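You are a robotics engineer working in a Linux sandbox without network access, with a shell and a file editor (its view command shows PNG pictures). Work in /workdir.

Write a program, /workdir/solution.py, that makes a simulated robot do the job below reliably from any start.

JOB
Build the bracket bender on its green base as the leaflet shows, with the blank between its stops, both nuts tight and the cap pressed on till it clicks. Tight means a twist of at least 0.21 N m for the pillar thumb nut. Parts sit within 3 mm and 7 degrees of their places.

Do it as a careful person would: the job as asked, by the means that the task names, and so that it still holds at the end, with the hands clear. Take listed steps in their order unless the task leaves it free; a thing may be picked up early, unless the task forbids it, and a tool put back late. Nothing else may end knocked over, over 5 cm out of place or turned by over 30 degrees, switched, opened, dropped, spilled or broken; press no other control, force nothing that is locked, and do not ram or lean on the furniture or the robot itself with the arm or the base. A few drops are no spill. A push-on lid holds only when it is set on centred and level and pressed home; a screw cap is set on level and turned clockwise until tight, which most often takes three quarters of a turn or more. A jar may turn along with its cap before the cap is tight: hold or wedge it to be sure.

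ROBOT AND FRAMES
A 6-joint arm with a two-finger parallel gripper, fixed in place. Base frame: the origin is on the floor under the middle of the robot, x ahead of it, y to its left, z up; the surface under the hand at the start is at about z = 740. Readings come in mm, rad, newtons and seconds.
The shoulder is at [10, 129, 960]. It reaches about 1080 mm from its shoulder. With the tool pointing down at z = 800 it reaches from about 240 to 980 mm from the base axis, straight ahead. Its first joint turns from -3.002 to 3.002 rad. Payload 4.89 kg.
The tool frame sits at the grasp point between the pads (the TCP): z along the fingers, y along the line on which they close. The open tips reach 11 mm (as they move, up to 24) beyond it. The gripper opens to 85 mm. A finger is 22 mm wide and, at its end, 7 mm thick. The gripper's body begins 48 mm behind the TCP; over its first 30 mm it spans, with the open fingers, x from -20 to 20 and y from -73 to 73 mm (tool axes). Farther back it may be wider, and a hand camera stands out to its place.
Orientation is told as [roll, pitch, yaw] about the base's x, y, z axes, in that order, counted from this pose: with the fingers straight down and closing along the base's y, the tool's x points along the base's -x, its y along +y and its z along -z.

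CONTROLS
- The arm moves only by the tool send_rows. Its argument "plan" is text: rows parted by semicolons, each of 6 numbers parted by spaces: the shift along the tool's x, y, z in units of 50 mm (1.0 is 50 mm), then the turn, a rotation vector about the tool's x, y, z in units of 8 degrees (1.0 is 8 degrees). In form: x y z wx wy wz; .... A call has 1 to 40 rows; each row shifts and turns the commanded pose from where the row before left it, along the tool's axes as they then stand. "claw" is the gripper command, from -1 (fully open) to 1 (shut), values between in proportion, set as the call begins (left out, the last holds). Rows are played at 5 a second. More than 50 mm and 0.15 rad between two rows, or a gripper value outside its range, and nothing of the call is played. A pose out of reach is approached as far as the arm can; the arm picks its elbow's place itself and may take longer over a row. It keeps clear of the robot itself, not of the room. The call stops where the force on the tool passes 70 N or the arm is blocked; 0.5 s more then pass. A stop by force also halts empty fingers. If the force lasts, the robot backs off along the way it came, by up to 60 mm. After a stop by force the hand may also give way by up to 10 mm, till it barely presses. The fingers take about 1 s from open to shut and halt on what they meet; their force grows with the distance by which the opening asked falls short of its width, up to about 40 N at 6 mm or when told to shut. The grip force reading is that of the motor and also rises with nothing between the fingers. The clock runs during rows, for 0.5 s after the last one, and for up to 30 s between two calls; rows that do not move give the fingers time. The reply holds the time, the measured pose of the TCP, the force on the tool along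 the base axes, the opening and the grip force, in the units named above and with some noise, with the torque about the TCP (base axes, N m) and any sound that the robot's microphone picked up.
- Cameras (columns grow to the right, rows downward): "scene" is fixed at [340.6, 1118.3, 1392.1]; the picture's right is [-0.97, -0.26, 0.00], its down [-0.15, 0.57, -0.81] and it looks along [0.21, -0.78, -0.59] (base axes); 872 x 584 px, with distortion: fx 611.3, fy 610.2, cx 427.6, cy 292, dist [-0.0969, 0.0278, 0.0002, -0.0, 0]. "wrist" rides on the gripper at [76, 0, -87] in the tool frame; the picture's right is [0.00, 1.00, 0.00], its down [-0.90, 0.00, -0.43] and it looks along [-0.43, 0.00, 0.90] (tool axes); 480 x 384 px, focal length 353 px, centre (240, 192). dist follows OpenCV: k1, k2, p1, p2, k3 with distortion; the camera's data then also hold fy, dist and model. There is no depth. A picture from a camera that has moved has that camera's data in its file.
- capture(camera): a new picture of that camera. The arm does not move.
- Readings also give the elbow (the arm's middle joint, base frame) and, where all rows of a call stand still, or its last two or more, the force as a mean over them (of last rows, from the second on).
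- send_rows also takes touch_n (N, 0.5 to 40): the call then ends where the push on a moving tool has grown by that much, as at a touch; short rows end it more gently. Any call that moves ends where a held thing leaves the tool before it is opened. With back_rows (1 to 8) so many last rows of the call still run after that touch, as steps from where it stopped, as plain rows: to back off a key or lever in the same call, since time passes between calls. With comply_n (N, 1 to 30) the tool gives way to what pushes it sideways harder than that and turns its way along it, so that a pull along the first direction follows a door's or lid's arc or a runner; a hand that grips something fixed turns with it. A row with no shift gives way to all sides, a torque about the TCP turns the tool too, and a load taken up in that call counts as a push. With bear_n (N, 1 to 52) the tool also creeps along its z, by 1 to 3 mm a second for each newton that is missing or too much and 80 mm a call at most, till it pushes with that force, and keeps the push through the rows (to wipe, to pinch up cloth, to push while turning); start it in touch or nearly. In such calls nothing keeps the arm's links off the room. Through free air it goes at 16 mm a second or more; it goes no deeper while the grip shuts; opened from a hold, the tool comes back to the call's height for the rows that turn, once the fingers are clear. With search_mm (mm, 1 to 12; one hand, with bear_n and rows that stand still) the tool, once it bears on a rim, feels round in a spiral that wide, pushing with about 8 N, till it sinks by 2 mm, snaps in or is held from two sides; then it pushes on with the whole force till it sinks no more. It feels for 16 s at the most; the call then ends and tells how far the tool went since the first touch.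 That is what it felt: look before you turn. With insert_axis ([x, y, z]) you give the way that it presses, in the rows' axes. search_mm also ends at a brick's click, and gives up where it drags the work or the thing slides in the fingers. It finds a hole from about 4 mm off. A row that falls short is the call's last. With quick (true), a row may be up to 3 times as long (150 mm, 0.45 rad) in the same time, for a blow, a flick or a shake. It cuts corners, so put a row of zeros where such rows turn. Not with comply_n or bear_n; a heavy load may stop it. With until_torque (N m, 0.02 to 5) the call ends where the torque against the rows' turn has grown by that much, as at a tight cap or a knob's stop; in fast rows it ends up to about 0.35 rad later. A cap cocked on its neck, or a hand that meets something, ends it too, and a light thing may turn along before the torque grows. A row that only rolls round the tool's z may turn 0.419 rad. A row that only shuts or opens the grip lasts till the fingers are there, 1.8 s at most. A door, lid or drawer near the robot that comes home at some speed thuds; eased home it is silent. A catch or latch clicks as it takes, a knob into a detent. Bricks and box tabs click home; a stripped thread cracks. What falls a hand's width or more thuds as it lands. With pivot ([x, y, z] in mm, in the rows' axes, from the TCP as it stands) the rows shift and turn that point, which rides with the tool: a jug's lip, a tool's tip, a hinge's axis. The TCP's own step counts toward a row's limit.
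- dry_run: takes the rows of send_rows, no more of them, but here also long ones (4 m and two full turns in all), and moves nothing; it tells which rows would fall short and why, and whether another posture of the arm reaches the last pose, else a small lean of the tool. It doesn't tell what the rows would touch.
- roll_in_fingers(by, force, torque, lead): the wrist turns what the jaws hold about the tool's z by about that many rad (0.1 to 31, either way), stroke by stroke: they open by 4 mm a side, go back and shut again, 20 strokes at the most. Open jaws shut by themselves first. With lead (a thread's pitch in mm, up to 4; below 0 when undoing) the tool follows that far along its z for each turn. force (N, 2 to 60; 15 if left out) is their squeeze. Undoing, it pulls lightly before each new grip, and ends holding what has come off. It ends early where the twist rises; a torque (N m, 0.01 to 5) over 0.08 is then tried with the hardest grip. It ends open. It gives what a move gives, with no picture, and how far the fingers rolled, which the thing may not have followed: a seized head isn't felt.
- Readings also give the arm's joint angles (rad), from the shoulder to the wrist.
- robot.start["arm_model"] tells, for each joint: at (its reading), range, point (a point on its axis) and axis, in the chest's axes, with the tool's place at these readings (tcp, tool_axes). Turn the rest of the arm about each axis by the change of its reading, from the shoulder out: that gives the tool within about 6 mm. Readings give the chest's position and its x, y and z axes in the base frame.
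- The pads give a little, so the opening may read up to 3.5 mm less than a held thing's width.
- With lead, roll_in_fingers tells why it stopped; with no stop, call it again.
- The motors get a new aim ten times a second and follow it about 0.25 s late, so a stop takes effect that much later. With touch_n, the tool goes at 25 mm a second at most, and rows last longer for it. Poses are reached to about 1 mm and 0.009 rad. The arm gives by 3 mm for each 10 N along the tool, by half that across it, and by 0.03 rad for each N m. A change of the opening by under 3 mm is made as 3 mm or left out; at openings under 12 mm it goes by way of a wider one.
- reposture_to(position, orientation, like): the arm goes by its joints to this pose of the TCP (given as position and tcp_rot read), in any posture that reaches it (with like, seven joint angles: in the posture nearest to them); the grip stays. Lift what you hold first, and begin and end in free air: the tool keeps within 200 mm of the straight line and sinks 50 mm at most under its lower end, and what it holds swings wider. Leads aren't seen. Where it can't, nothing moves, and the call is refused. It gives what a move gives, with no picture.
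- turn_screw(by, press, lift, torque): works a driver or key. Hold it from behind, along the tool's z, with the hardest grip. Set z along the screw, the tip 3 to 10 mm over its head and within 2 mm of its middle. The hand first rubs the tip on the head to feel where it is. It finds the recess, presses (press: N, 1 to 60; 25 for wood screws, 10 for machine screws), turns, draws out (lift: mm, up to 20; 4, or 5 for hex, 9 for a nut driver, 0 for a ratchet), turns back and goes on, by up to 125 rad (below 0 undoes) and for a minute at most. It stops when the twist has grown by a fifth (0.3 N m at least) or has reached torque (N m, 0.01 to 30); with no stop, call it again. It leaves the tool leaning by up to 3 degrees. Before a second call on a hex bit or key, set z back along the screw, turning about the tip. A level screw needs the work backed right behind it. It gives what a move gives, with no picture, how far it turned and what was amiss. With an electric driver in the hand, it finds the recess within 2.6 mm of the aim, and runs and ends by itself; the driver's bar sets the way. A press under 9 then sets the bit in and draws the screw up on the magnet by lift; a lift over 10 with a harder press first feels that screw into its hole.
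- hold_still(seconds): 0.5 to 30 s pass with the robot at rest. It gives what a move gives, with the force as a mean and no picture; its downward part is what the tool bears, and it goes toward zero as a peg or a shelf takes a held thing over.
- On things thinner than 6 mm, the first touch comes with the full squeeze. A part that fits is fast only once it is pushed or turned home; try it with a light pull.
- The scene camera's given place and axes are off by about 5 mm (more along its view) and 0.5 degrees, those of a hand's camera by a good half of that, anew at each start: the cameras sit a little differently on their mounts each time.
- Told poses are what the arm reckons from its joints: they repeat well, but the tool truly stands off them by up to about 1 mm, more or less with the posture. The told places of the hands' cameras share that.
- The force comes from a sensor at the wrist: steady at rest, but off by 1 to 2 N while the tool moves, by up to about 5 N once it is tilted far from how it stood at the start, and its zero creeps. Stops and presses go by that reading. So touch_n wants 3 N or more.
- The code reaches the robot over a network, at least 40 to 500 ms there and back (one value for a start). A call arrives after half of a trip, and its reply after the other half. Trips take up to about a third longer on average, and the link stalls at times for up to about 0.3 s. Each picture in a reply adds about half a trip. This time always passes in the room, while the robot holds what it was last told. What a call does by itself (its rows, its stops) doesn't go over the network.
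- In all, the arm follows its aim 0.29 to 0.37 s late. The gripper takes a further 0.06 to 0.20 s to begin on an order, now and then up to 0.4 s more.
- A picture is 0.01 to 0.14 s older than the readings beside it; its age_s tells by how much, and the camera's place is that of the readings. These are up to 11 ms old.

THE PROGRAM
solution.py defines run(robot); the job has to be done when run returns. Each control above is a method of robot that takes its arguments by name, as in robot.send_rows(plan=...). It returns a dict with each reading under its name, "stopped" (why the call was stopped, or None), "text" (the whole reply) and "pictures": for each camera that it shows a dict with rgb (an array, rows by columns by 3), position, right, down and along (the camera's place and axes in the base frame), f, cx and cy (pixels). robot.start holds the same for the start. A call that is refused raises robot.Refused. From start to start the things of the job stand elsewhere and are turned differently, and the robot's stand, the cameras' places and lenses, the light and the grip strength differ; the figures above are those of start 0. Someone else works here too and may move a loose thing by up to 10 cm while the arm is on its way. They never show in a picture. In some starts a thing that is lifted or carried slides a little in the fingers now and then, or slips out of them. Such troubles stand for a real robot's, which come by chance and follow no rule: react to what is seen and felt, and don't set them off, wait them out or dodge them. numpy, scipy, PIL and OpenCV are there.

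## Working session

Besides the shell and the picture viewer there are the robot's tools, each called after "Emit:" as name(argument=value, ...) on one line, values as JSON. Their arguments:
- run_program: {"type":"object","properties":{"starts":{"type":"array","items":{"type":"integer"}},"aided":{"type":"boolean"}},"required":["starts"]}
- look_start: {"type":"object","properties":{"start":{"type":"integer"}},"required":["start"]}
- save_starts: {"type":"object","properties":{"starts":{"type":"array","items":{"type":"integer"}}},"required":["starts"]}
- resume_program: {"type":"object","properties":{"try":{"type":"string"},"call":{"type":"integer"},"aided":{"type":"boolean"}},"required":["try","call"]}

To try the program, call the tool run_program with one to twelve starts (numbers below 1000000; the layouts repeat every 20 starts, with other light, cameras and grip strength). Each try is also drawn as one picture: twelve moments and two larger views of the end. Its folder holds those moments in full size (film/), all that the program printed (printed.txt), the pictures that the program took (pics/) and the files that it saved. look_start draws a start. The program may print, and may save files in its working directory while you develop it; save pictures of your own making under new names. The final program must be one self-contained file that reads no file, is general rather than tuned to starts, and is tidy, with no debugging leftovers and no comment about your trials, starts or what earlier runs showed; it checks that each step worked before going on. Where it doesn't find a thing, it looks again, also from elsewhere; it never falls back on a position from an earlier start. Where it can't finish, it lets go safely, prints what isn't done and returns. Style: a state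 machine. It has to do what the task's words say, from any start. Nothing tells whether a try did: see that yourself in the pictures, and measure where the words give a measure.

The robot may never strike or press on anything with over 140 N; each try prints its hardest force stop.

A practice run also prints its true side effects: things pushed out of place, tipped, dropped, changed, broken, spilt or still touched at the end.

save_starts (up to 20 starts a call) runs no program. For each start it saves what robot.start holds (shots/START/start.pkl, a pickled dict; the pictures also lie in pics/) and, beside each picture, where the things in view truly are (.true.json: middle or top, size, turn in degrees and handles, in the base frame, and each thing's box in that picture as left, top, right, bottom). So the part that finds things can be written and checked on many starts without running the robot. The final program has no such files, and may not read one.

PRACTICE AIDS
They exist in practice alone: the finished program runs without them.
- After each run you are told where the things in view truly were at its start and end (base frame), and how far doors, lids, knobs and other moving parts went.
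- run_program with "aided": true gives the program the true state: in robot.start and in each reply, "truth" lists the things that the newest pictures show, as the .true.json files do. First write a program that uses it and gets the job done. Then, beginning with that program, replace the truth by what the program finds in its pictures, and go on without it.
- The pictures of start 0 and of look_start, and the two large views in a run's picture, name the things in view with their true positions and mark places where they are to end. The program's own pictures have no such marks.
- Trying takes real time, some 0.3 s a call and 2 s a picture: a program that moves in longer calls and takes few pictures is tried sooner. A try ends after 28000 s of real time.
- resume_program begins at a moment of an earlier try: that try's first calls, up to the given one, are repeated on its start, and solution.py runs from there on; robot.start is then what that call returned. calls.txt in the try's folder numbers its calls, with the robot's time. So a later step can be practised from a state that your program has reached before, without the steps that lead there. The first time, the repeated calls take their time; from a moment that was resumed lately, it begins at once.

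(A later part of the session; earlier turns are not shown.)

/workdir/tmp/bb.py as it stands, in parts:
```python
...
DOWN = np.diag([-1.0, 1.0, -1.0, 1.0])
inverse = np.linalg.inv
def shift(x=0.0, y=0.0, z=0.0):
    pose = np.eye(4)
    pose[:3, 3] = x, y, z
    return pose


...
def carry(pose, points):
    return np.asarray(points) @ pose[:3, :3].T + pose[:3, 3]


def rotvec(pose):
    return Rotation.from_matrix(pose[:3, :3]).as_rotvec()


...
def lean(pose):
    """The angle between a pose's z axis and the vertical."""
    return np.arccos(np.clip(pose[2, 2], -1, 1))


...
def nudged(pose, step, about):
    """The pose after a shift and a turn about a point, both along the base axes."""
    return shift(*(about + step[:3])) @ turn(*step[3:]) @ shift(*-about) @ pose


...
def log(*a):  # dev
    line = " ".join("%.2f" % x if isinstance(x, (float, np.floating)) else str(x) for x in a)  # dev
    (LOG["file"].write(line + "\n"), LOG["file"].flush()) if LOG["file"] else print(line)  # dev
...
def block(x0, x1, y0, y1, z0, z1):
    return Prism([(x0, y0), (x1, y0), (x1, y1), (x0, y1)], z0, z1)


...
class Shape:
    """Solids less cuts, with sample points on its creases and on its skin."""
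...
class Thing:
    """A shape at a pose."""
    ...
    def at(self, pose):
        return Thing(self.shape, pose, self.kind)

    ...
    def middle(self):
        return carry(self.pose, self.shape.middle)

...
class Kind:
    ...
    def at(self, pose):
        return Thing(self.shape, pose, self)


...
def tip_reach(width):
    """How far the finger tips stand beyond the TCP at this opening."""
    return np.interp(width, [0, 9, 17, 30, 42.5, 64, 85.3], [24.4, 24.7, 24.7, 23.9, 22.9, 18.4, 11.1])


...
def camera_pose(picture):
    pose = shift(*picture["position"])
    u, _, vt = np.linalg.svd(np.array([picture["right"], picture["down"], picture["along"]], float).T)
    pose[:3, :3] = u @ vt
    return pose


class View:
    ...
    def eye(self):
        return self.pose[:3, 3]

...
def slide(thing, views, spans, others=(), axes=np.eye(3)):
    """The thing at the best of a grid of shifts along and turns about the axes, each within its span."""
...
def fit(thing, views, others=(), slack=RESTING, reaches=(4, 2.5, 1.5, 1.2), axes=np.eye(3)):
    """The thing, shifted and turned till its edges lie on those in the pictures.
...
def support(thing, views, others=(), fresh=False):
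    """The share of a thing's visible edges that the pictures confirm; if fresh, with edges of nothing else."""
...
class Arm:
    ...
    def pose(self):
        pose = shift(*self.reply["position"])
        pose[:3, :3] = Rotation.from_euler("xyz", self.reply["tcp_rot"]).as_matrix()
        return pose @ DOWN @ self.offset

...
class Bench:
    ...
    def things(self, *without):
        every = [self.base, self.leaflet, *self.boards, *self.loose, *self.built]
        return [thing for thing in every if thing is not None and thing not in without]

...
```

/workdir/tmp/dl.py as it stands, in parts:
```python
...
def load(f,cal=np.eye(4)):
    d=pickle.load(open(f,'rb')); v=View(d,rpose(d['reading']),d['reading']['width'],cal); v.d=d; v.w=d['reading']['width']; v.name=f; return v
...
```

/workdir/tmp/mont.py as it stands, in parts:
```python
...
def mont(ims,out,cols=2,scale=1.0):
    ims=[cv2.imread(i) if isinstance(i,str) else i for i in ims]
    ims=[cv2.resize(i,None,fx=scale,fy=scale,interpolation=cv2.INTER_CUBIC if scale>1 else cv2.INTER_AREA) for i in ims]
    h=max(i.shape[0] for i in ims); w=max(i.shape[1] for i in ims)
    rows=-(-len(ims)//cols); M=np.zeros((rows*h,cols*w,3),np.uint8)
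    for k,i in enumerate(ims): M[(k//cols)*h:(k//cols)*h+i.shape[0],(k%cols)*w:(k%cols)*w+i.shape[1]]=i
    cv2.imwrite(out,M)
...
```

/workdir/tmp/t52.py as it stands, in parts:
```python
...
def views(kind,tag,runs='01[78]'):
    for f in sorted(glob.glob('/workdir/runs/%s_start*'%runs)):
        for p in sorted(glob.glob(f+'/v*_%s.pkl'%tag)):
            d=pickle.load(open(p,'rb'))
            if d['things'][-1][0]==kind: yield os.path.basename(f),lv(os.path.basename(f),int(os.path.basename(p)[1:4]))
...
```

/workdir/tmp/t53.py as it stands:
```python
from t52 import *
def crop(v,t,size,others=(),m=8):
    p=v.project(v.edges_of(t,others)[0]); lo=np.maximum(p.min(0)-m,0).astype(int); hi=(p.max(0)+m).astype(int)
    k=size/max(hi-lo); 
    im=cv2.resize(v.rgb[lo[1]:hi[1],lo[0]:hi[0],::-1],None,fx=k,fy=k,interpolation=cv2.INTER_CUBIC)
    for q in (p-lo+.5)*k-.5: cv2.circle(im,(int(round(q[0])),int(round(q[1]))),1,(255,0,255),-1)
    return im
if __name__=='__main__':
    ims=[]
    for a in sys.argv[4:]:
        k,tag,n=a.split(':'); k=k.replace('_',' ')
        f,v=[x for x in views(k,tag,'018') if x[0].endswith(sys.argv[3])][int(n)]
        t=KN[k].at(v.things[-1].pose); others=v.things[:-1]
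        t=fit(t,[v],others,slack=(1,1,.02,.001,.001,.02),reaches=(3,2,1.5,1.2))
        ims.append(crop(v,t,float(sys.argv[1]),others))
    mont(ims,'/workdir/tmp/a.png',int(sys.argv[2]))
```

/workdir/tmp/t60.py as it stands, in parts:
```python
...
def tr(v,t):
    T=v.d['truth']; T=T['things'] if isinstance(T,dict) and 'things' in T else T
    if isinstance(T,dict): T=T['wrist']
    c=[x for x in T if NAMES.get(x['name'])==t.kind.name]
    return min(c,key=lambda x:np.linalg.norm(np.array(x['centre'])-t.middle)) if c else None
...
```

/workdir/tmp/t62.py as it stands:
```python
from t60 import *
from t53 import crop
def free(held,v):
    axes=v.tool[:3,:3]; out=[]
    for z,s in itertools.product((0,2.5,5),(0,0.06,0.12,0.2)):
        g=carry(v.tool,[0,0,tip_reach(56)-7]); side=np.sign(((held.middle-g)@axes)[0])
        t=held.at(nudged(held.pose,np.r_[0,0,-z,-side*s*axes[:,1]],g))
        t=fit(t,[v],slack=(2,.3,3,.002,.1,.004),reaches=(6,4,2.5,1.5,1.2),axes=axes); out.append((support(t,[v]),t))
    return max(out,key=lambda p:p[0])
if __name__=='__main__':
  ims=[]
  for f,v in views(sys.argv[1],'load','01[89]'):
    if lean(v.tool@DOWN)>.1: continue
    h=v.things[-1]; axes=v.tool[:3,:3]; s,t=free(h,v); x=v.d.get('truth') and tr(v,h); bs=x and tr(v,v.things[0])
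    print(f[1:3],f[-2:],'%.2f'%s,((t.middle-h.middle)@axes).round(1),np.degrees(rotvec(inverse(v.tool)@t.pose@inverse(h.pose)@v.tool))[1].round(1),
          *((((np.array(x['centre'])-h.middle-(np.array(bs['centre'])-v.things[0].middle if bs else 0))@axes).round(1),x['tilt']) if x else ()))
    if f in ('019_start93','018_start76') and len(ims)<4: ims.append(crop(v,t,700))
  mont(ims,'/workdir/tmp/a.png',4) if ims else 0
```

```bash
cd /workdir/tmp; cat > t63.py <<'E'
from t62 import *
ims=[]
for tag,fs in (('aim',('019_start62','019_start90')),('load',('019_start62','019_start93'))):
  seen=set()
  for f,v in views('die',tag,'019'):
    if f in fs and f not in seen:
        seen.add(f); h=v.things[-1]
        t=free(h,v)[1] if tag=='load' else h
        ims.append(crop(v,t,900,v.things[:-1] if tag=='aim' else ()))
mont(ims,'/workdir/tmp/a.png',2)
E
python t63.py
```

```text
(no output)
```

View /workdir/tmp/a.png

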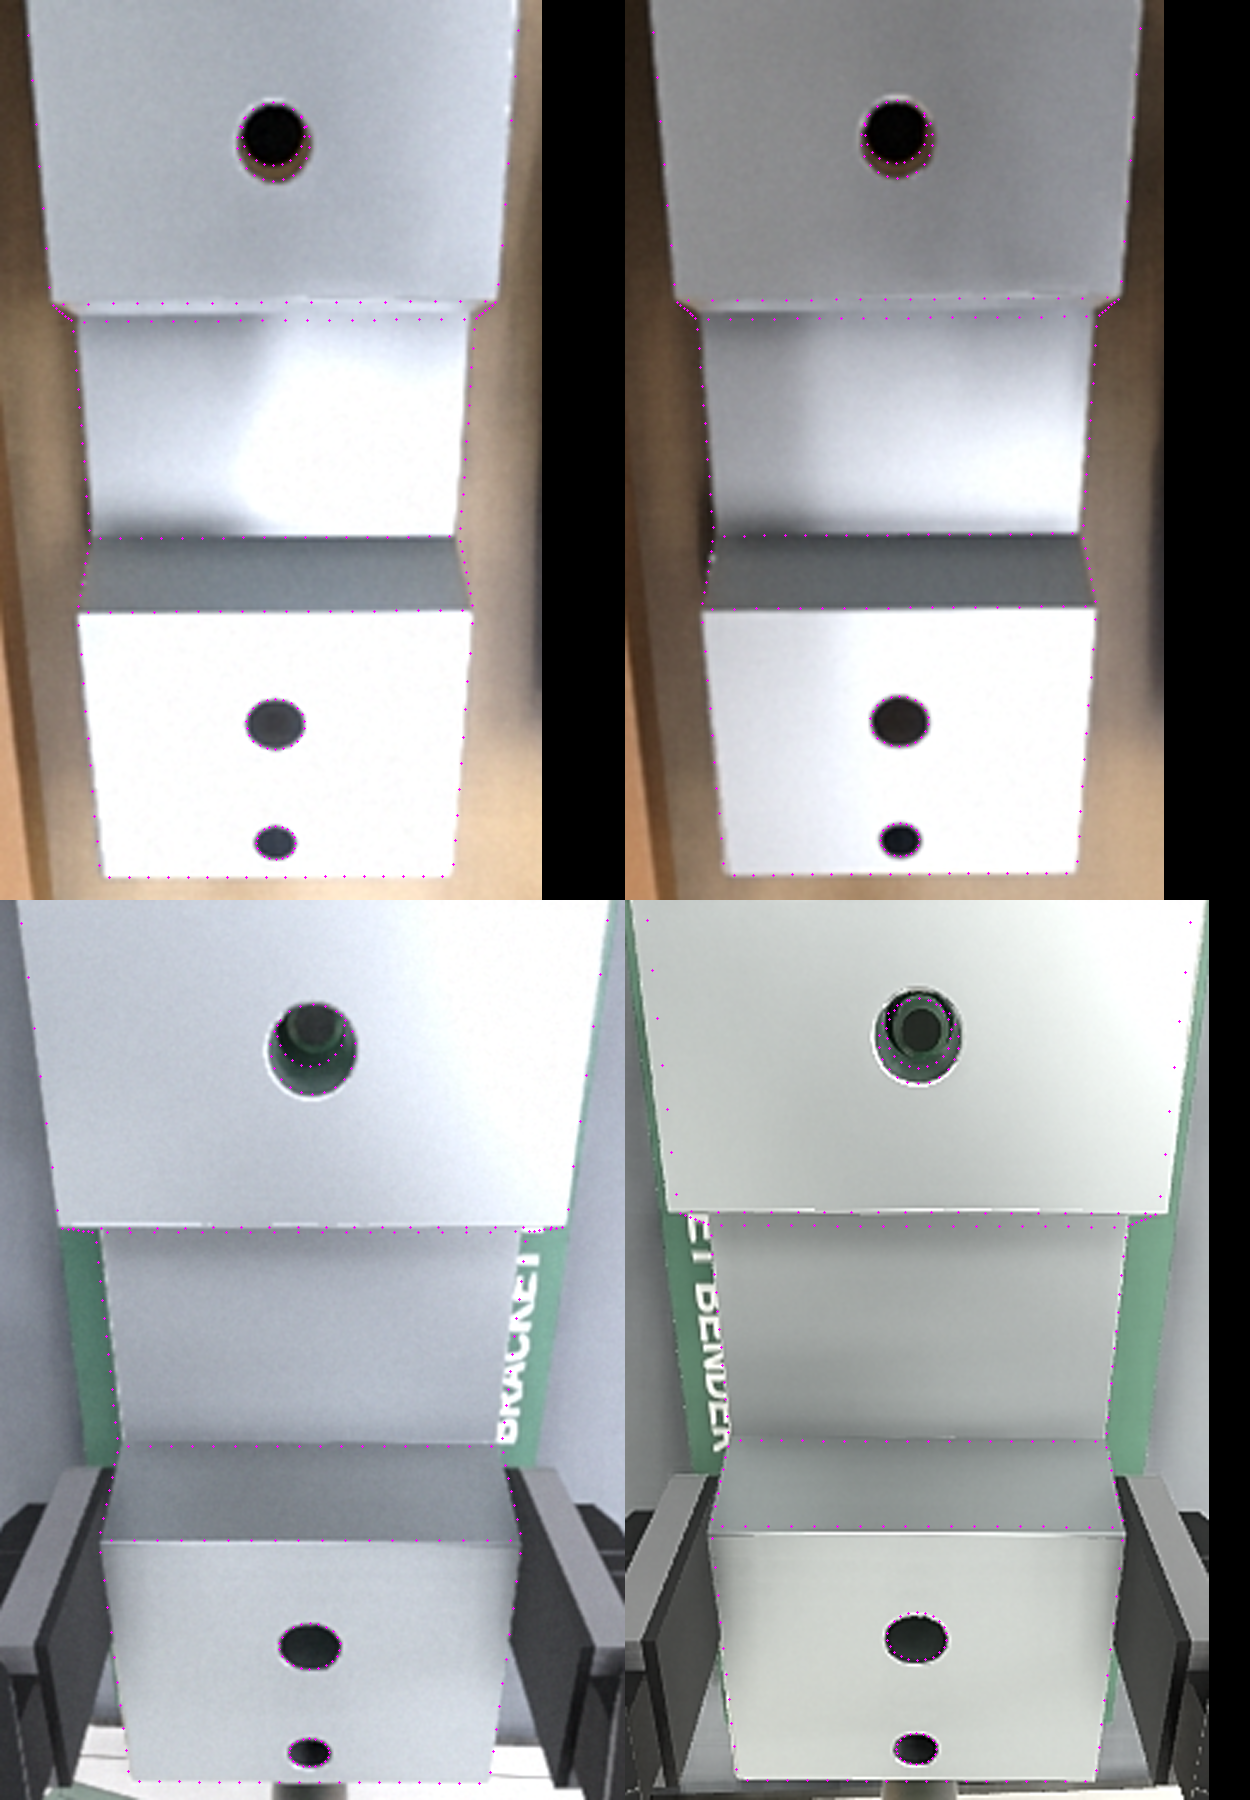

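```bash
cd /workdir/tmp; python t60.py; cat > t64.py <<'E'
from t62 import *
def free2(held,v):
    axes=v.tool[:3,:3]; out=[]
    for z in (0,5):
        t=held.at(shift(z=-z)@held.pose)
        t=slide(t,[v],(4,0,4,0,0.16,0),axes=axes)
        t=fit(t,[v],slack=(2,.3,3,.002,.1,.004),reaches=(4,2.5,1.5,1.2),axes=axes); out.append((support(t,[v]),t))
    return max(out,key=lambda p:p[0])
def free3(held,v):
    axes=v.tool[:3,:3]; out=[]
    for x,z,s in itertools.product((-3,0,3),(0,4),(0,0.08,0.16)):
        g=carry(v.tool,[0,0,tip_reach(56)-7]); side=np.sign(((held.middle-g)@axes)[0])
        t=held.at(nudged(held.pose,np.r_[axes@[x,0,z],-side*s*axes[:,1]],g))
        t=fit(t,[v],slack=(2,.3,3,.002,.1,.004),reaches=(8,6,4,2.5,1.5,1.2),axes=axes); out.append((support(t,[v]),t))
    return max(out,key=lambda p:p[0])
if __name__=='__main__':
  for f,v in views(sys.argv[1],'load','01[89]'):
    if lean(v.tool@DOWN)>.1 or (f=='019_start67' and v.things[-1].middle[0]<400): continue
    h=v.things[-1]; axes=v.tool[:3,:3]; x=v.d.get('truth') and tr(v,h); bs=x and tr(v,v.things[0]); o=[]
    for F in (free,free2,free3):
        s,t=F(h,v); o.append('%.2f %5.1f %4.1f %4.1f %5.1f'%(s,*((t.middle-h.middle)@axes),np.degrees(rotvec(inverse(v.tool)@t.pose@inverse(h.pose)@v.tool))[1]))
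    print(f[1:3],f[-2:],' | '.join(o),*((((np.array(x['centre'])-h.middle-(np.array(bs['centre'])-v.things[0].middle if bs else 0))@axes).round(1),x['tilt']) if x else ()))
E
time python t64.py die
```

```text
dowel aim [0.3 0.5 0. ] [0.7 1.  0.5] load 23 [ 0.2 -0.1  0.   0. ] 85:-0.4/-0.9t4 85:-1.4/-0.7t3
die aim [ 0.4 -0.2  0.2] [0.6 0.7 0.4] load 15 [ 0.4 -0.3  0.4  1. ] 62:-0.6/1.9 67:-0.4/6.6t11 76:0.3/-0.5t6 76:0.9/1.9t4 85:0.4/2.6t3 93:2.4/0.2t1 93:0.7/5.6t14
stop aim [0.3 0.2 0.4] [1.  0.8 0.7] load 19 [ 0.3  0.1 -0.4  0. ] 62:-1.0/0.8 72:-0.3/-1.2 76:1.0/-1.2t1 76:2.0/0.7t90 83:0.6/-1.8 85:-1.7/-0.2t1 85:-1.8/-0.5 88:1.2/-2.0 89:2.0/-1.1t1
blank aim [ 0.1 -0.1 -0. ] [0.9 0.8 0.6] load 9 [0.5 0.1 0.8 0. ] 62:-0.3/1.8 72:2.0/-0.1 89:0.2/1.5
spring seat aim [-0.   0.4  0.2] [0.9 0.8 0.5] load 18 [ 0.2 -0.1  0.2  0. ] 85:-1.4/0.7t1 90:1.5/-0.9
spring aim [0.2 0.3 0.6] [0.7 0.7 0.6] load 17 [0.1 0.1 0.4 1. ] 85:-2.1/0.8
plate aim [0.1 0.3 0.2] [0.9 0.9 0.5] load 9 [ 0.2 -0.2  2.2  0. ] 62:0.5/2.2 76:-0.3/3.2 83:0.6/4.5 89:0.0/3.0 98:1.5/3.6t1
bush aim [ 0.6  0.2 -0.4] [1.1 0.7 0.5] load 17 [0.5 0.  0.1 0. ] 72:-0.9/0.1 72:-1.3/0.6t1 76:1.2/2.6 76:1.7/-0.2t66 85:-1.5/0.8 85:-1.4/-0.5 90:-0.7/-0.5 90:-0.9/-0.2 98:0.5/1.1t1 98:1.1/1.2
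punch aim [-0.6 -0.1  0.2] [0.9 1.  0.3] load 8 [-0.   0.1  0.3  0. ] 76:0.8/0.3 89:1.2/1.0
washer aim [-0.1 -0.  -0. ] [0.9 0.5 0.4] load 10 [-0.1  0.   0.1  1. ] 72:-1.4/0.2t1 76:1.4/-0.7t1 85:-1.6/-0.3t1 90:-1.6/-0.1
nut aim nan nan load 0 nan 
cap aim [ 0.4  0.7 -0.2] [0. 0. 0.] load 1 [ 0.3  0.1 -0.6  0. ] 
18 60 0.50  -0.2 -0.8  1.6  -2.3 | 0.46  -0.0 -0.4  1.4  -2.2 | 0.51  -0.2 -0.9  1.5  -2.2
18 61 0.46  -0.7 -0.2  2.0   1.6 | 0.45  -0.8 -0.2  2.1   1.6 | 0.46  -0.7 -0.2  2.1   1.6
18 62 0.53   0.5 -0.2  0.4  -0.2 | 0.51   0.4 -0.1  0.7  -0.4 | 0.54   0.6 -0.2  0.3  -0.1
18 64 0.48   0.7 -0.1  1.9  -1.0 | 0.57   1.9  0.0  0.3  -0.3 | 0.56   1.9  0.0  0.3  -0.3
18 66 0.51   0.1  0.4  1.3  -0.4 | 0.46   0.9  0.3  0.4  -0.2 | 0.50   0.6  0.6  0.6  -0.2
18 67 0.55   1.2  0.2 -1.8  -0.3 | 0.56   1.3  0.2 -2.0  -0.3 | 0.56   1.3  0.2 -2.0  -0.3
18 71 0.54   1.1 -0.4  0.2  -0.1 | 0.51   1.1 -0.3  0.5  -0.4 | 0.54   1.2 -0.4  0.2  -0.1
18 72 0.54   0.2 -0.7  1.2  -1.1 | 0.46   0.4 -0.3  1.0  -1.2 | 0.53   0.3 -0.6  0.8  -0.8
18 74 0.44  -0.4 -0.9  2.1  -5.4 | 0.30  -0.6 -0.4  2.8  -6.0 | 0.44  -0.1 -1.0  1.6  -5.1
18 75 0.50  -0.7 -0.0  0.4  -0.6 | 0.55  -1.1  0.0  0.5  -0.5 | 0.57  -1.4 -0.0  0.6  -0.3
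18 76 0.47   0.3 -1.0 -0.2  -1.5 | 0.46   2.5 -0.1 -4.4   0.9 | 0.49   0.4 -1.2 -0.5  -1.3
18 76 0.47  -1.8 -0.5  3.5   3.5 | 0.46  -1.8 -0.5  3.6   3.4 | 0.47  -1.8 -0.6  2.8   2.7
18 76 0.38   1.5 -0.9 -0.0   0.7 | 0.33   1.0 -0.2  1.6  -0.5 | 0.47   2.9 -0.9 -2.4   1.9
18 79 0.57  -0.0 -0.1  2.2  -1.8 | 0.56   0.0 -0.1  2.4  -2.0 | 0.57   0.0 -0.1  2.3  -1.9
19 62 0.54   0.2  0.0  1.3  -0.3 | 0.53   0.3  0.1  1.3  -0.3 | 0.53   0.2  0.1  1.3  -0.3 [ 0.  -0.7  1.4] 0
19 67 0.59  -0.5  0.1  6.6 -10.8 | 0.58  -0.5  0.1  6.5 -10.7 | 0.59  -0.5  0.1  6.6 -10.8 [-0.5  0.8  6.8] 11
19 72 0.53   0.2 -0.6  1.4  -1.3 | 0.51   0.5 -0.3  0.6  -0.9 | 0.52  -0.1 -0.5  1.8  -1.7 [-0.  -0.5  1. ] 2
19 76 0.48  -0.2 -1.1  2.0  -6.8 | 0.47   2.4 -0.3 -2.9  -3.5 | 0.48  -0.1 -1.2  1.8  -6.7 [ 0.2 -1.8 -0.4] 6
19 76 0.48   0.0 -0.9  3.6  -3.8 | 0.41  -0.5 -0.6  5.2  -5.1 | 0.51  -0.0 -1.0  3.7  -3.9 [ 0.8 -1.9  2. ] 4
19 83 0.52  -0.5 -0.1  0.4  -0.3 | 0.52  -0.6 -0.1  0.5  -0.4 | 0.52  -0.6 -0.1  0.4  -0.2 [-0.3 -0.6  1.2] 0
19 85 0.50   0.0  0.1  5.2  -4.4 | 0.57   2.1  0.2  2.8  -3.6 | 0.56   2.0  0.2  2.9  -3.7 [2.  0.7 2.6] 3
19 88 0.39  -0.1 -0.4 -1.2   0.4 | 0.48  -1.1 -0.5  0.3  -0.3 | 0.48  -1.4 -0.5  0.5  -0.3 [-0.7 -0.5 -0.7] 1
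19 89 0.51  -0.3 -0.5 -1.3  -0.1 | 0.51  -0.4 -0.5 -1.3  -0.1 | 0.52  -0.3 -0.5 -1.3  -0.1 [-0.4 -0.9 -1.6] 1
19 90 0.46   0.6 -0.2  0.6  -1.9 | 0.52   1.4 -0.2 -0.7  -0.9 | 0.52   1.3 -0.2 -0.7  -0.9 [ 1.  -1.  -0.4] 1
19 93 0.50   0.8 -0.1  3.1  -2.2 | 0.56   2.1 -0.2  0.1  -0.2 | 0.56   2.0 -0.3  0.2  -0.2 [ 3.  -0.2 -0.4] 1
19 93 0.44  -0.8  0.1  6.9 -14.4 | 0.47   1.7  0.1  3.6 -12.1 | 0.58   0.8  0.3  5.5 -14.4 [ 14.3 -89.5   5.3] 14
19 93 0.56   0.5 -0.3  0.4  -0.2 | 0.54   0.6 -0.2  0.3  -0.2 | 0.55   0.6 -0.3  0.2  -0.1 [ -2.9 -90.4  -0.4] 0
19 93 0.55  -0.1  0.2 -0.2  -0.2 | 0.55  -0.2  0.1  0.1  -0.4 | 0.55  -0.2  0.2 -0.2  -0.1 [ 13.6 -89.3  -0.9] 0
19 98 0.45   1.1 -0.1  0.1  -0.4 | 0.49   1.3 -0.1  1.2   1.3 | 0.48   1.0 -0.1  1.5   1.1 [ 1.1  0.7 -0.2] 0
numpy/_core/fromnumeric.py:3860: RuntimeWarning: Mean of empty slice.
  return _methods._mean(a, axis=axis, dtype=dtype,
numpy/_core/_methods.py:144: RuntimeWarning: invalid value encountered in scalar divide
  ret = ret.dtype.type(ret / rcount)
numpy/_core/_methods.py:222: RuntimeWarning: Degrees of freedom <= 0 for slice
  ret = _var(a, axis=axis, dtype=dtype, out=out, ddof=ddof,
numpy/_core/_methods.py:180: RuntimeWarning: invalid value encountered in divide
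  arrmean = um.true_divide(arrmean, div, out=arrmean,
numpy/_core/_methods.py:214: RuntimeWarning: invalid value encountered in scalar divide
  ret = ret.dtype.type(ret / rcount)

real	0m10.118s
user	0m13.622s
sys	0m0.080s
```

```bash
cd /workdir/tmp; cat > t65.py <<'E'
from t62 import *
import warnings; warnings.simplefilter('ignore')
K=('dowel','die','stop','blank','spring seat','spring','plate','bush','punch','washer','nut','cap')
T=collections.defaultdict(lambda:collections.defaultdict(list))
for f in sorted(glob.glob('/workdir/runs/019_start*'))+['/workdir/runs/018_start%d'%k for k in (74,60,64)]:
    b=os.path.basename(f); row=collections.defaultdict(list)
    for p in sorted(glob.glob(f+'/v*_load.pkl')):
        v=lv(b,int(os.path.basename(p)[1:4])); h=v.things[-1]; axes=v.tool[:3,:3]
        if lean(v.tool@DOWN)>.1: continue
        best=max((fit(h.at(shift(*axes@[0,y,z])@h.pose),[v],slack=(1,1,2,.002,.03,.004),reaches=(4,2.5,1.5,1.2),axes=axes) for y in (-1,0,1) for z in (0,3)),key=lambda t:support(t,[v]))
        row[h.kind.name].append(((best.middle-h.middle)@axes)[1])
    pads=[l for l in open(f+'/log.txt') if 'pads' in l or 'cal rms' in l]
    print(b[-2:],' '.join('%s %s'%(k[-4:],','.join('%.1f'%y for y in row[k][:3])) for k in K if row[k])); print('     ',' '.join(x.strip() for x in pads))
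E
python t65.py
```

```text
62 owel 0.3,0.2 die 0.0 stop 0.3,0.3 lank -0.1 seat 0.0,1.0 ring 0.1,-1.2 late -0.1 bush 0.3,0.2 unch 0.2 sher 0.2,0.3 nut 0.7,0.2 cap 0.2
      cal rms 0.68 [-1.25 -1.21  1.73] [ 0.03 -0.43 -0.21] 7 pads (0.74 -0.37 -1.17 | 0.0 -0.0 -0.2) 0.83
67 owel 0.1,-0.2 die 0.0
      cal rms 0.40 [ 0.26 -1.63  2.29] [-0.05  0.12 -0.05] 7 pads (-1.38 0.29 -0.13 | -0.0 -0.0 0.0) 0.85
72 owel -0.2,0.1 die -0.9 stop -0.6,-0.4 lank -0.6 seat -0.9,-1.0 ring -1.1,-1.0 late -0.8 bush -0.2,0.1 unch 0.3 sher 0.4,-0.1 nut 0.2,0.1 cap 0.1
      cal rms 0.36 [-1.78  1.56 -1.16] [-0.01  0.16  0.08] 7 pads (0.36 0.66 -0.34 | -0.0 0.0 0.0) 0.84
76 owel -1.0,-1.3 die -0.4,-1.1 stop -1.4,0.2,-1.3 lank -1.5 seat -1.5,-1.3 ring -0.9,0.5 late -1.4,-1.4 bush -0.6,0.0,-0.5 unch -0.3 sher -0.7,-0.9 nut -0.2,-0.8 cap 0.8,0.8
      cal rms 0.35 [-0.72 -0.58  0.97] [-0.01  0.15 -0.21] 7 pads (-1.04 0.12 0.22 | -0.0 -0.0 0.2) 0.86
83 owel 0.2,1.0 die -0.1 stop 0.1,0.1 lank -0.2 seat -0.8,0.1 ring 0.1,-1.2 late -0.1 bush -0.0,0.1 unch 0.0 sher 0.2,-0.2 nut 0.1,0.5 cap 0.2
      cal rms 0.96 [-3.12  0.94  0.63] [ 0.23  0.05 -0.24] 7 pads (0.07 -0.81 -0.38 | 0.0 -0.0 -0.2) 0.85
85 owel -0.3,-0.9 die 0.0 stop -0.1,0.1 lank -0.0 seat -0.2,-0.1 ring 1.2,-0.1 late 0.5 bush -0.2,0.1 unch -1.2 sher -0.1,0.1 nut -0.2,-0.3 cap -0.0
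      cal rms 0.45 [-1.23 -0.07 -2.37] [0.06 0.2  0.39] 7 pads (1.86 -0.10 -0.29 | -0.0 -0.0 0.2) 0.85
88 owel -0.5,-0.5 die -0.7 stop -0.8,-0.2 lank -0.7 seat -1.0,-1.0 ring 0.2
      cal rms 0.67 [0.06 4.47 1.93] [ 0.25  0.31 -0.03] 7 pads (-0.77 0.43 -0.88 | 0.0 -0.0 -0.1) 0.83
89 owel -0.8,-0.9 die -0.2 stop -0.1,-0.3 lank -1.0 seat -0.3,-0.8 ring 0.8,1.0 late -0.8 bush -0.6,-0.6 unch 0.4 sher -0.7,-1.0 nut -0.6,-0.7 cap -0.7
      cal rms 0.30 [ 1.64 -1.63  0.73] [-0.13 -0.02  0.  ] 7 pads (-1.19 0.39 -0.30 | -0.0 -0.0 -0.0) 0.81
90 owel -0.3,-0.3 die -0.2 stop -0.2,-0.2 lank -0.4 seat -0.8,-0.5 ring -0.1,-1.1 late -0.8 bush -0.1,-0.1 unch -0.1 sher -0.1,-0.0 nut -0.1,-0.1 cap -0.0
      cal rms 0.41 [ 0.13 -0.78  3.52] [ 0.01 -0.15  0.2 ] 7 pads (-0.28 0.96 0.56 | 0.0 -0.0 -0.0) 0.84
93 owel 0.1,-0.2 die -0.2,-0.0,-0.3
      cal rms 0.56 [ 0.82  1.46 -4.3 ] [-0.2   0.09 -0.2 ] 7 pads (0.24 1.56 0.20 | 0.0 -0.0 -0.0) 0.85
97 owel -0.4
      cal rms 0.37 [-0.09 -2.18  4.34] [ 0.26  0.06 -0.58] 7 pads (-0.71 0.76 0.02 | 0.0 -0.0 -0.1) 0.79
98 owel -0.2,0.6 die -0.3 stop -0.1,0.5 lank 0.0 seat 0.1,0.0 ring -0.0,-0.1 late -0.0 bush 0.1,-0.0 unch 1.0 sher -0.1,-0.2 nut 0.1,-0.0 cap 0.0
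      cal rms 0.38 [ 1.51 -2.37 -1.82] [ 0.15 -0.08  0.2 ] 7 pads (0.24 -1.41 -0.31 | -0.0 0.0 0.1) 0.88
74 owel -1.0,-0.7 die -1.0 stop -1.0,-0.9 lank -0.8 seat 1.2,-1.0 ring -1.3,1.1 late -1.0 bush -0.7,-0.5 unch 0.0 sher -0.3,-0.4 nut -0.4,-0.5 cap -0.2
      cal rms 0.31 [ 0.6  -2.35  0.48] [ 0.14  0.02 -0.07] 7 pads (-1.32 0.17 0.45 | 0.0 -0.0 -0.0) 0.78
60 owel -0.9,0.9,-1.3 die -1.0 stop -1.3,0.4,-1.1 lank -1.3 seat -1.3,-1.0 ring 0.8,1.0 bush -0.2,-0.2,-0.2 unch -1.4 sher -0.2,-0.5,-0.8 nut -0.7,-0.6 cap -0.7
      cal rms 0.61 [ 1.54  3.59 -2.36] [ 0.07  0.18 -0.41] 7 pads (-1.79 0.05 -0.36 | 0.0 -0.0 -0.1) 0.86
64 owel -0.1,0.2 die -0.0 stop -0.0,-0.4 lank 0.2 seat -0.7,0.2 ring 1.0,-1.1 late -0.2 bush -0.5,0.5 unch -1.2 sher -0.1,0.0 nut -0.2,-0.1 cap -0.1
      cal rms 0.51 [-1.19  3.26  1.87] [ 0.07 -0.31  0.03] 7 pads (0.99 0.69 -1.34 | -0.0 -0.0 -0.0) 0.85
```

```bash
cd /workdir/tmp; cat > t66.py <<'E'
from t62 import *
for b in ('019_start76','019_start72'):
    f='/workdir/runs/'+b; ref=None; out=[]
    for p in sorted(glob.glob(f+'/v*_load.pkl')):
        v=lv(b,int(os.path.basename(p)[1:4])); h=v.things[-1]
        rel=inverse(v.tool)@v.pose
        if ref is None: ref=rel
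        d=rel@inverse(ref)
        w=(inverse(v.tool)@v.screens[0].pose)[1,3]
        # fit each finger tip
        ys=[]
        for s in v.screens:
            sh=Shape([block(-11,11,0,6.8,-36,0)]); t=Thing(sh,s.pose); v2=copy.copy(v); v2.screens=[]
            axes=v.tool[:3,:3]
            t2=fit(slide(t,[v2],(0,2,0,0,0,0),[h],axes),[v2],[h],slack=(.3,2,.3,.001,.001,.001),reaches=(2,1.5,1.2),axes=axes)
            ys.append(((t2.middle-t.middle)@axes)[1])
        out.append('%s %s fingers %.1f %.1f'%(h.kind.name,d[:3,3].round(2),*ys))
    print(b); print('\n'.join(out))
E
python t66.py
```

```text
019_start76
dowel [ 0.  0. -0.] fingers -1.8 -0.3
dowel [ 0.01 -0.31  0.13] fingers -2.1 -0.6
die [ 0.74 -0.63  0.3 ] fingers -1.3 -1.9
die [-0.05  0.41  0.17] fingers -0.7 -0.6
die [ 0.8  -0.45  0.04] fingers -1.1 -1.8
stop [ 0.07 -0.36  0.08] fingers -2.1 -0.6
stop [0.07 1.12 0.05] fingers -0.3 0.5
stop [0.03 0.9  1.03] fingers -0.6 0.3
stop [-0.12 -0.3  -0.15] fingers -2.0 -0.6
blank [ 0.94 -0.63 -0.01] fingers -1.8 -1.5
spring seat [ 0.53 -0.7   0.13] fingers -2.1 -1.3
spring seat [ 0.48 -0.55  0.11] fingers -2.0 -1.2
spring [-0.25  0.3   0.23] fingers -1.0 -0.4
spring [-0.15 -0.04  0.13] fingers -1.5 -0.7
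spring [-0.08  0.54  1.01] fingers -0.9 -0.1
spring [ 0.08 -0.33  0.01] fingers -1.7 -1.0
plate [ 0.53 -0.53  0.04] fingers -1.3 -1.7
plate [ 0.66 -0.49  0.  ] fingers -1.3 -1.7
bush [0.16 0.44 0.17] fingers -0.7 -0.4
bush [-0.08  0.95  0.07] fingers -0.5 0.4
bush [ 0.01  0.32 -0.95] fingers -1.1 -0.3
bush [-0.03  0.21 -0.01] fingers -1.3 -0.3
punch [-0.09  0.75  0.13] fingers -0.4 -0.1
washer [-0.1   0.34  0.12] fingers -1.0 -0.4
washer [-0.17  0.12  0.15] fingers -1.3 -0.4
nut [-0.13  0.78  0.23] fingers -0.3 -0.1
nut [-0.21  0.21  0.07] fingers -1.2 -0.4
cap [ 0.06  1.01 -0.  ] fingers -0.3 0.3
cap [-0.08  1.06  0.95] fingers -0.3 0.4
cap [-0.02  0.05  0.12] fingers -1.4 -0.5
019_start72
dowel [ 0.  0. -0.] fingers -1.0 0.1
dowel [-1.47  0.44  0.21] fingers -0.8 0.7
die [-2.45 -0.23  0.23] fingers -1.8 0.3
stop [-0.2  -0.21 -0.15] fingers -1.0 -0.3
stop [-1.86 -0.13 -0.03] fingers -1.1 -0.0
blank [-1.72 -0.13 -0.19] fingers -1.7 0.4
spring seat [ 0.14 -0.41  0.03] fingers -1.1 -0.6
spring seat [-2.1  -0.56  0.31] fingers -1.7 -0.3
spring [-0.32  0.15  0.17] fingers -0.6 -0.0
spring [-0.49  0.75  0.47] fingers -0.2 0.7
spring [-1.38  0.38 -0.06] fingers -0.7 0.5
plate [-1.86 -0.2   0.1 ] fingers -1.5 0.0
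bush [-0.64  0.3   0.03] fingers -0.6 0.3
bush [-1.2   0.57  0.13] fingers -0.5 0.7
punch [-1.15  0.81 -0.28] fingers -0.0 0.6
washer [-0.58  0.87  0.04] fingers -0.1 0.9
washer [-1.43  0.52 -0.25] fingers -0.5 0.6
nut [-0.25  0.58  0.12] fingers -0.2 0.4
nut [-1.17  0.58 -0.12] fingers -0.5 0.6
cap [-0.92  0.55  0.01] fingers -0.4 0.5
```

```bash
cd /workdir/tmp; cat > t67.py <<'E'
from vv import *
def calls(b):
    f=open('/workdir/runs/%s/calls.pkl'%b,'rb')
    while True:
        try: yield pickle.load(f)
        except EOFError: return
def pairs(b):
    last=None
    for n,name,k,r in calls(b):
        if name=='capture':
            if 'wrist' in r['pictures'] and last:
                p=shift(*last['position']); p[:3,:3]=Rotation.from_euler('xyz',last['tcp_rot']).as_matrix()
                yield p@DOWN,camera_pose(r['pictures']['wrist']),last
        elif 'position' in r: last=r
if __name__=='__main__':
  for b in sys.argv[1:]:
    P=list(pairs(b)); A=[];Y=[];W=[]
    for t,c,_ in P:
        A.append(np.c_[t[:3,:3],np.eye(3)]); Y.append(c[:3,3]-t[:3,3]); W.append(rotvec(inverse(t)@c@inverse(inverse(P[0][0])@P[0][1])))
    A=np.vstack(A);Y=np.hstack(Y); W=np.array(W)
    x0=np.linalg.lstsq(A[:,:3],Y,rcond=None)[0]; x=np.linalg.lstsq(A,Y,rcond=None)[0]
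    print(b,len(P),'tool only',x0,(Y-A[:,:3]@x0).reshape(-1,3).std(0),'| both',x,(Y-A@x).reshape(-1,3).std(0),'rot sd mrad',1000*W.std(0))
E
python t67.py 019_start{62,72,76,83,85,89,90,98,93}
```

```text
019_start62 102 tool only [ 77.111  -0.466 -86.863] [0.335 0.411 0.166] | both [ 76.291  -0.015 -86.643  -0.822  -0.717   0.222] [0.17  0.156 0.156] rot sd mrad [0.617 0.705 0.611]
019_start72 111 tool only [ 76.437   0.74  -86.888] [0.457 0.337 0.163] | both [ 76.337  -0.037 -86.45   -0.272   0.994   0.447] [0.166 0.178 0.161] rot sd mrad [0.822 0.775 0.68 ]
019_start76 159 tool only [ 75.438  -0.087 -86.867] [0.294 0.531 0.215] | both [ 76.301   0.011 -86.632   1.148   0.233   0.255] [0.157 0.154 0.145] rot sd mrad [0.779 0.606 0.631]
019_start83 108 tool only [ 76.329  -0.703 -86.84 ] [0.332 0.226 0.164] | both [ 76.291  -0.027 -86.697  -0.101  -0.764   0.143] [0.175 0.164 0.161] rot sd mrad [0.622 0.635 0.62 ]
019_start85 151 tool only [ 77.3     0.124 -86.889] [0.291 0.477 0.182] | both [ 76.302   0.044 -86.968  -1.165   0.097  -0.08 ] [0.161 0.141 0.175] rot sd mrad [0.829 0.831 0.672]
019_start89 90 tool only [ 75.323  -0.094 -86.869] [0.282 0.407 0.185] | both [ 76.199  -0.057 -86.592   0.978   0.295   0.289] [0.162 0.14  0.161] rot sd mrad [0.729 0.599 0.691]
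019_start90 82 tool only [ 76.462   0.646 -86.842] [0.366 0.303 0.155] | both [ 76.32    0.026 -86.723  -0.458   0.715   0.121] [0.153 0.153 0.159] rot sd mrad [0.847 0.767 0.547]
019_start98 82 tool only [ 76.342  -1.023 -86.865] [0.437 0.336 0.154] | both [ 76.303   0.009 -86.631  -0.431  -1.098   0.235] [0.175 0.149 0.157] rot sd mrad [0.89  0.867 0.607]
019_start93 83 tool only [ 76.655   0.759 -86.851] [0.366 0.255 0.174] | both [ 76.339  -0.034 -86.853  -0.422   0.871  -0.001] [0.155 0.14  0.154] rot sd mrad [0.727 0.985 0.637]
```

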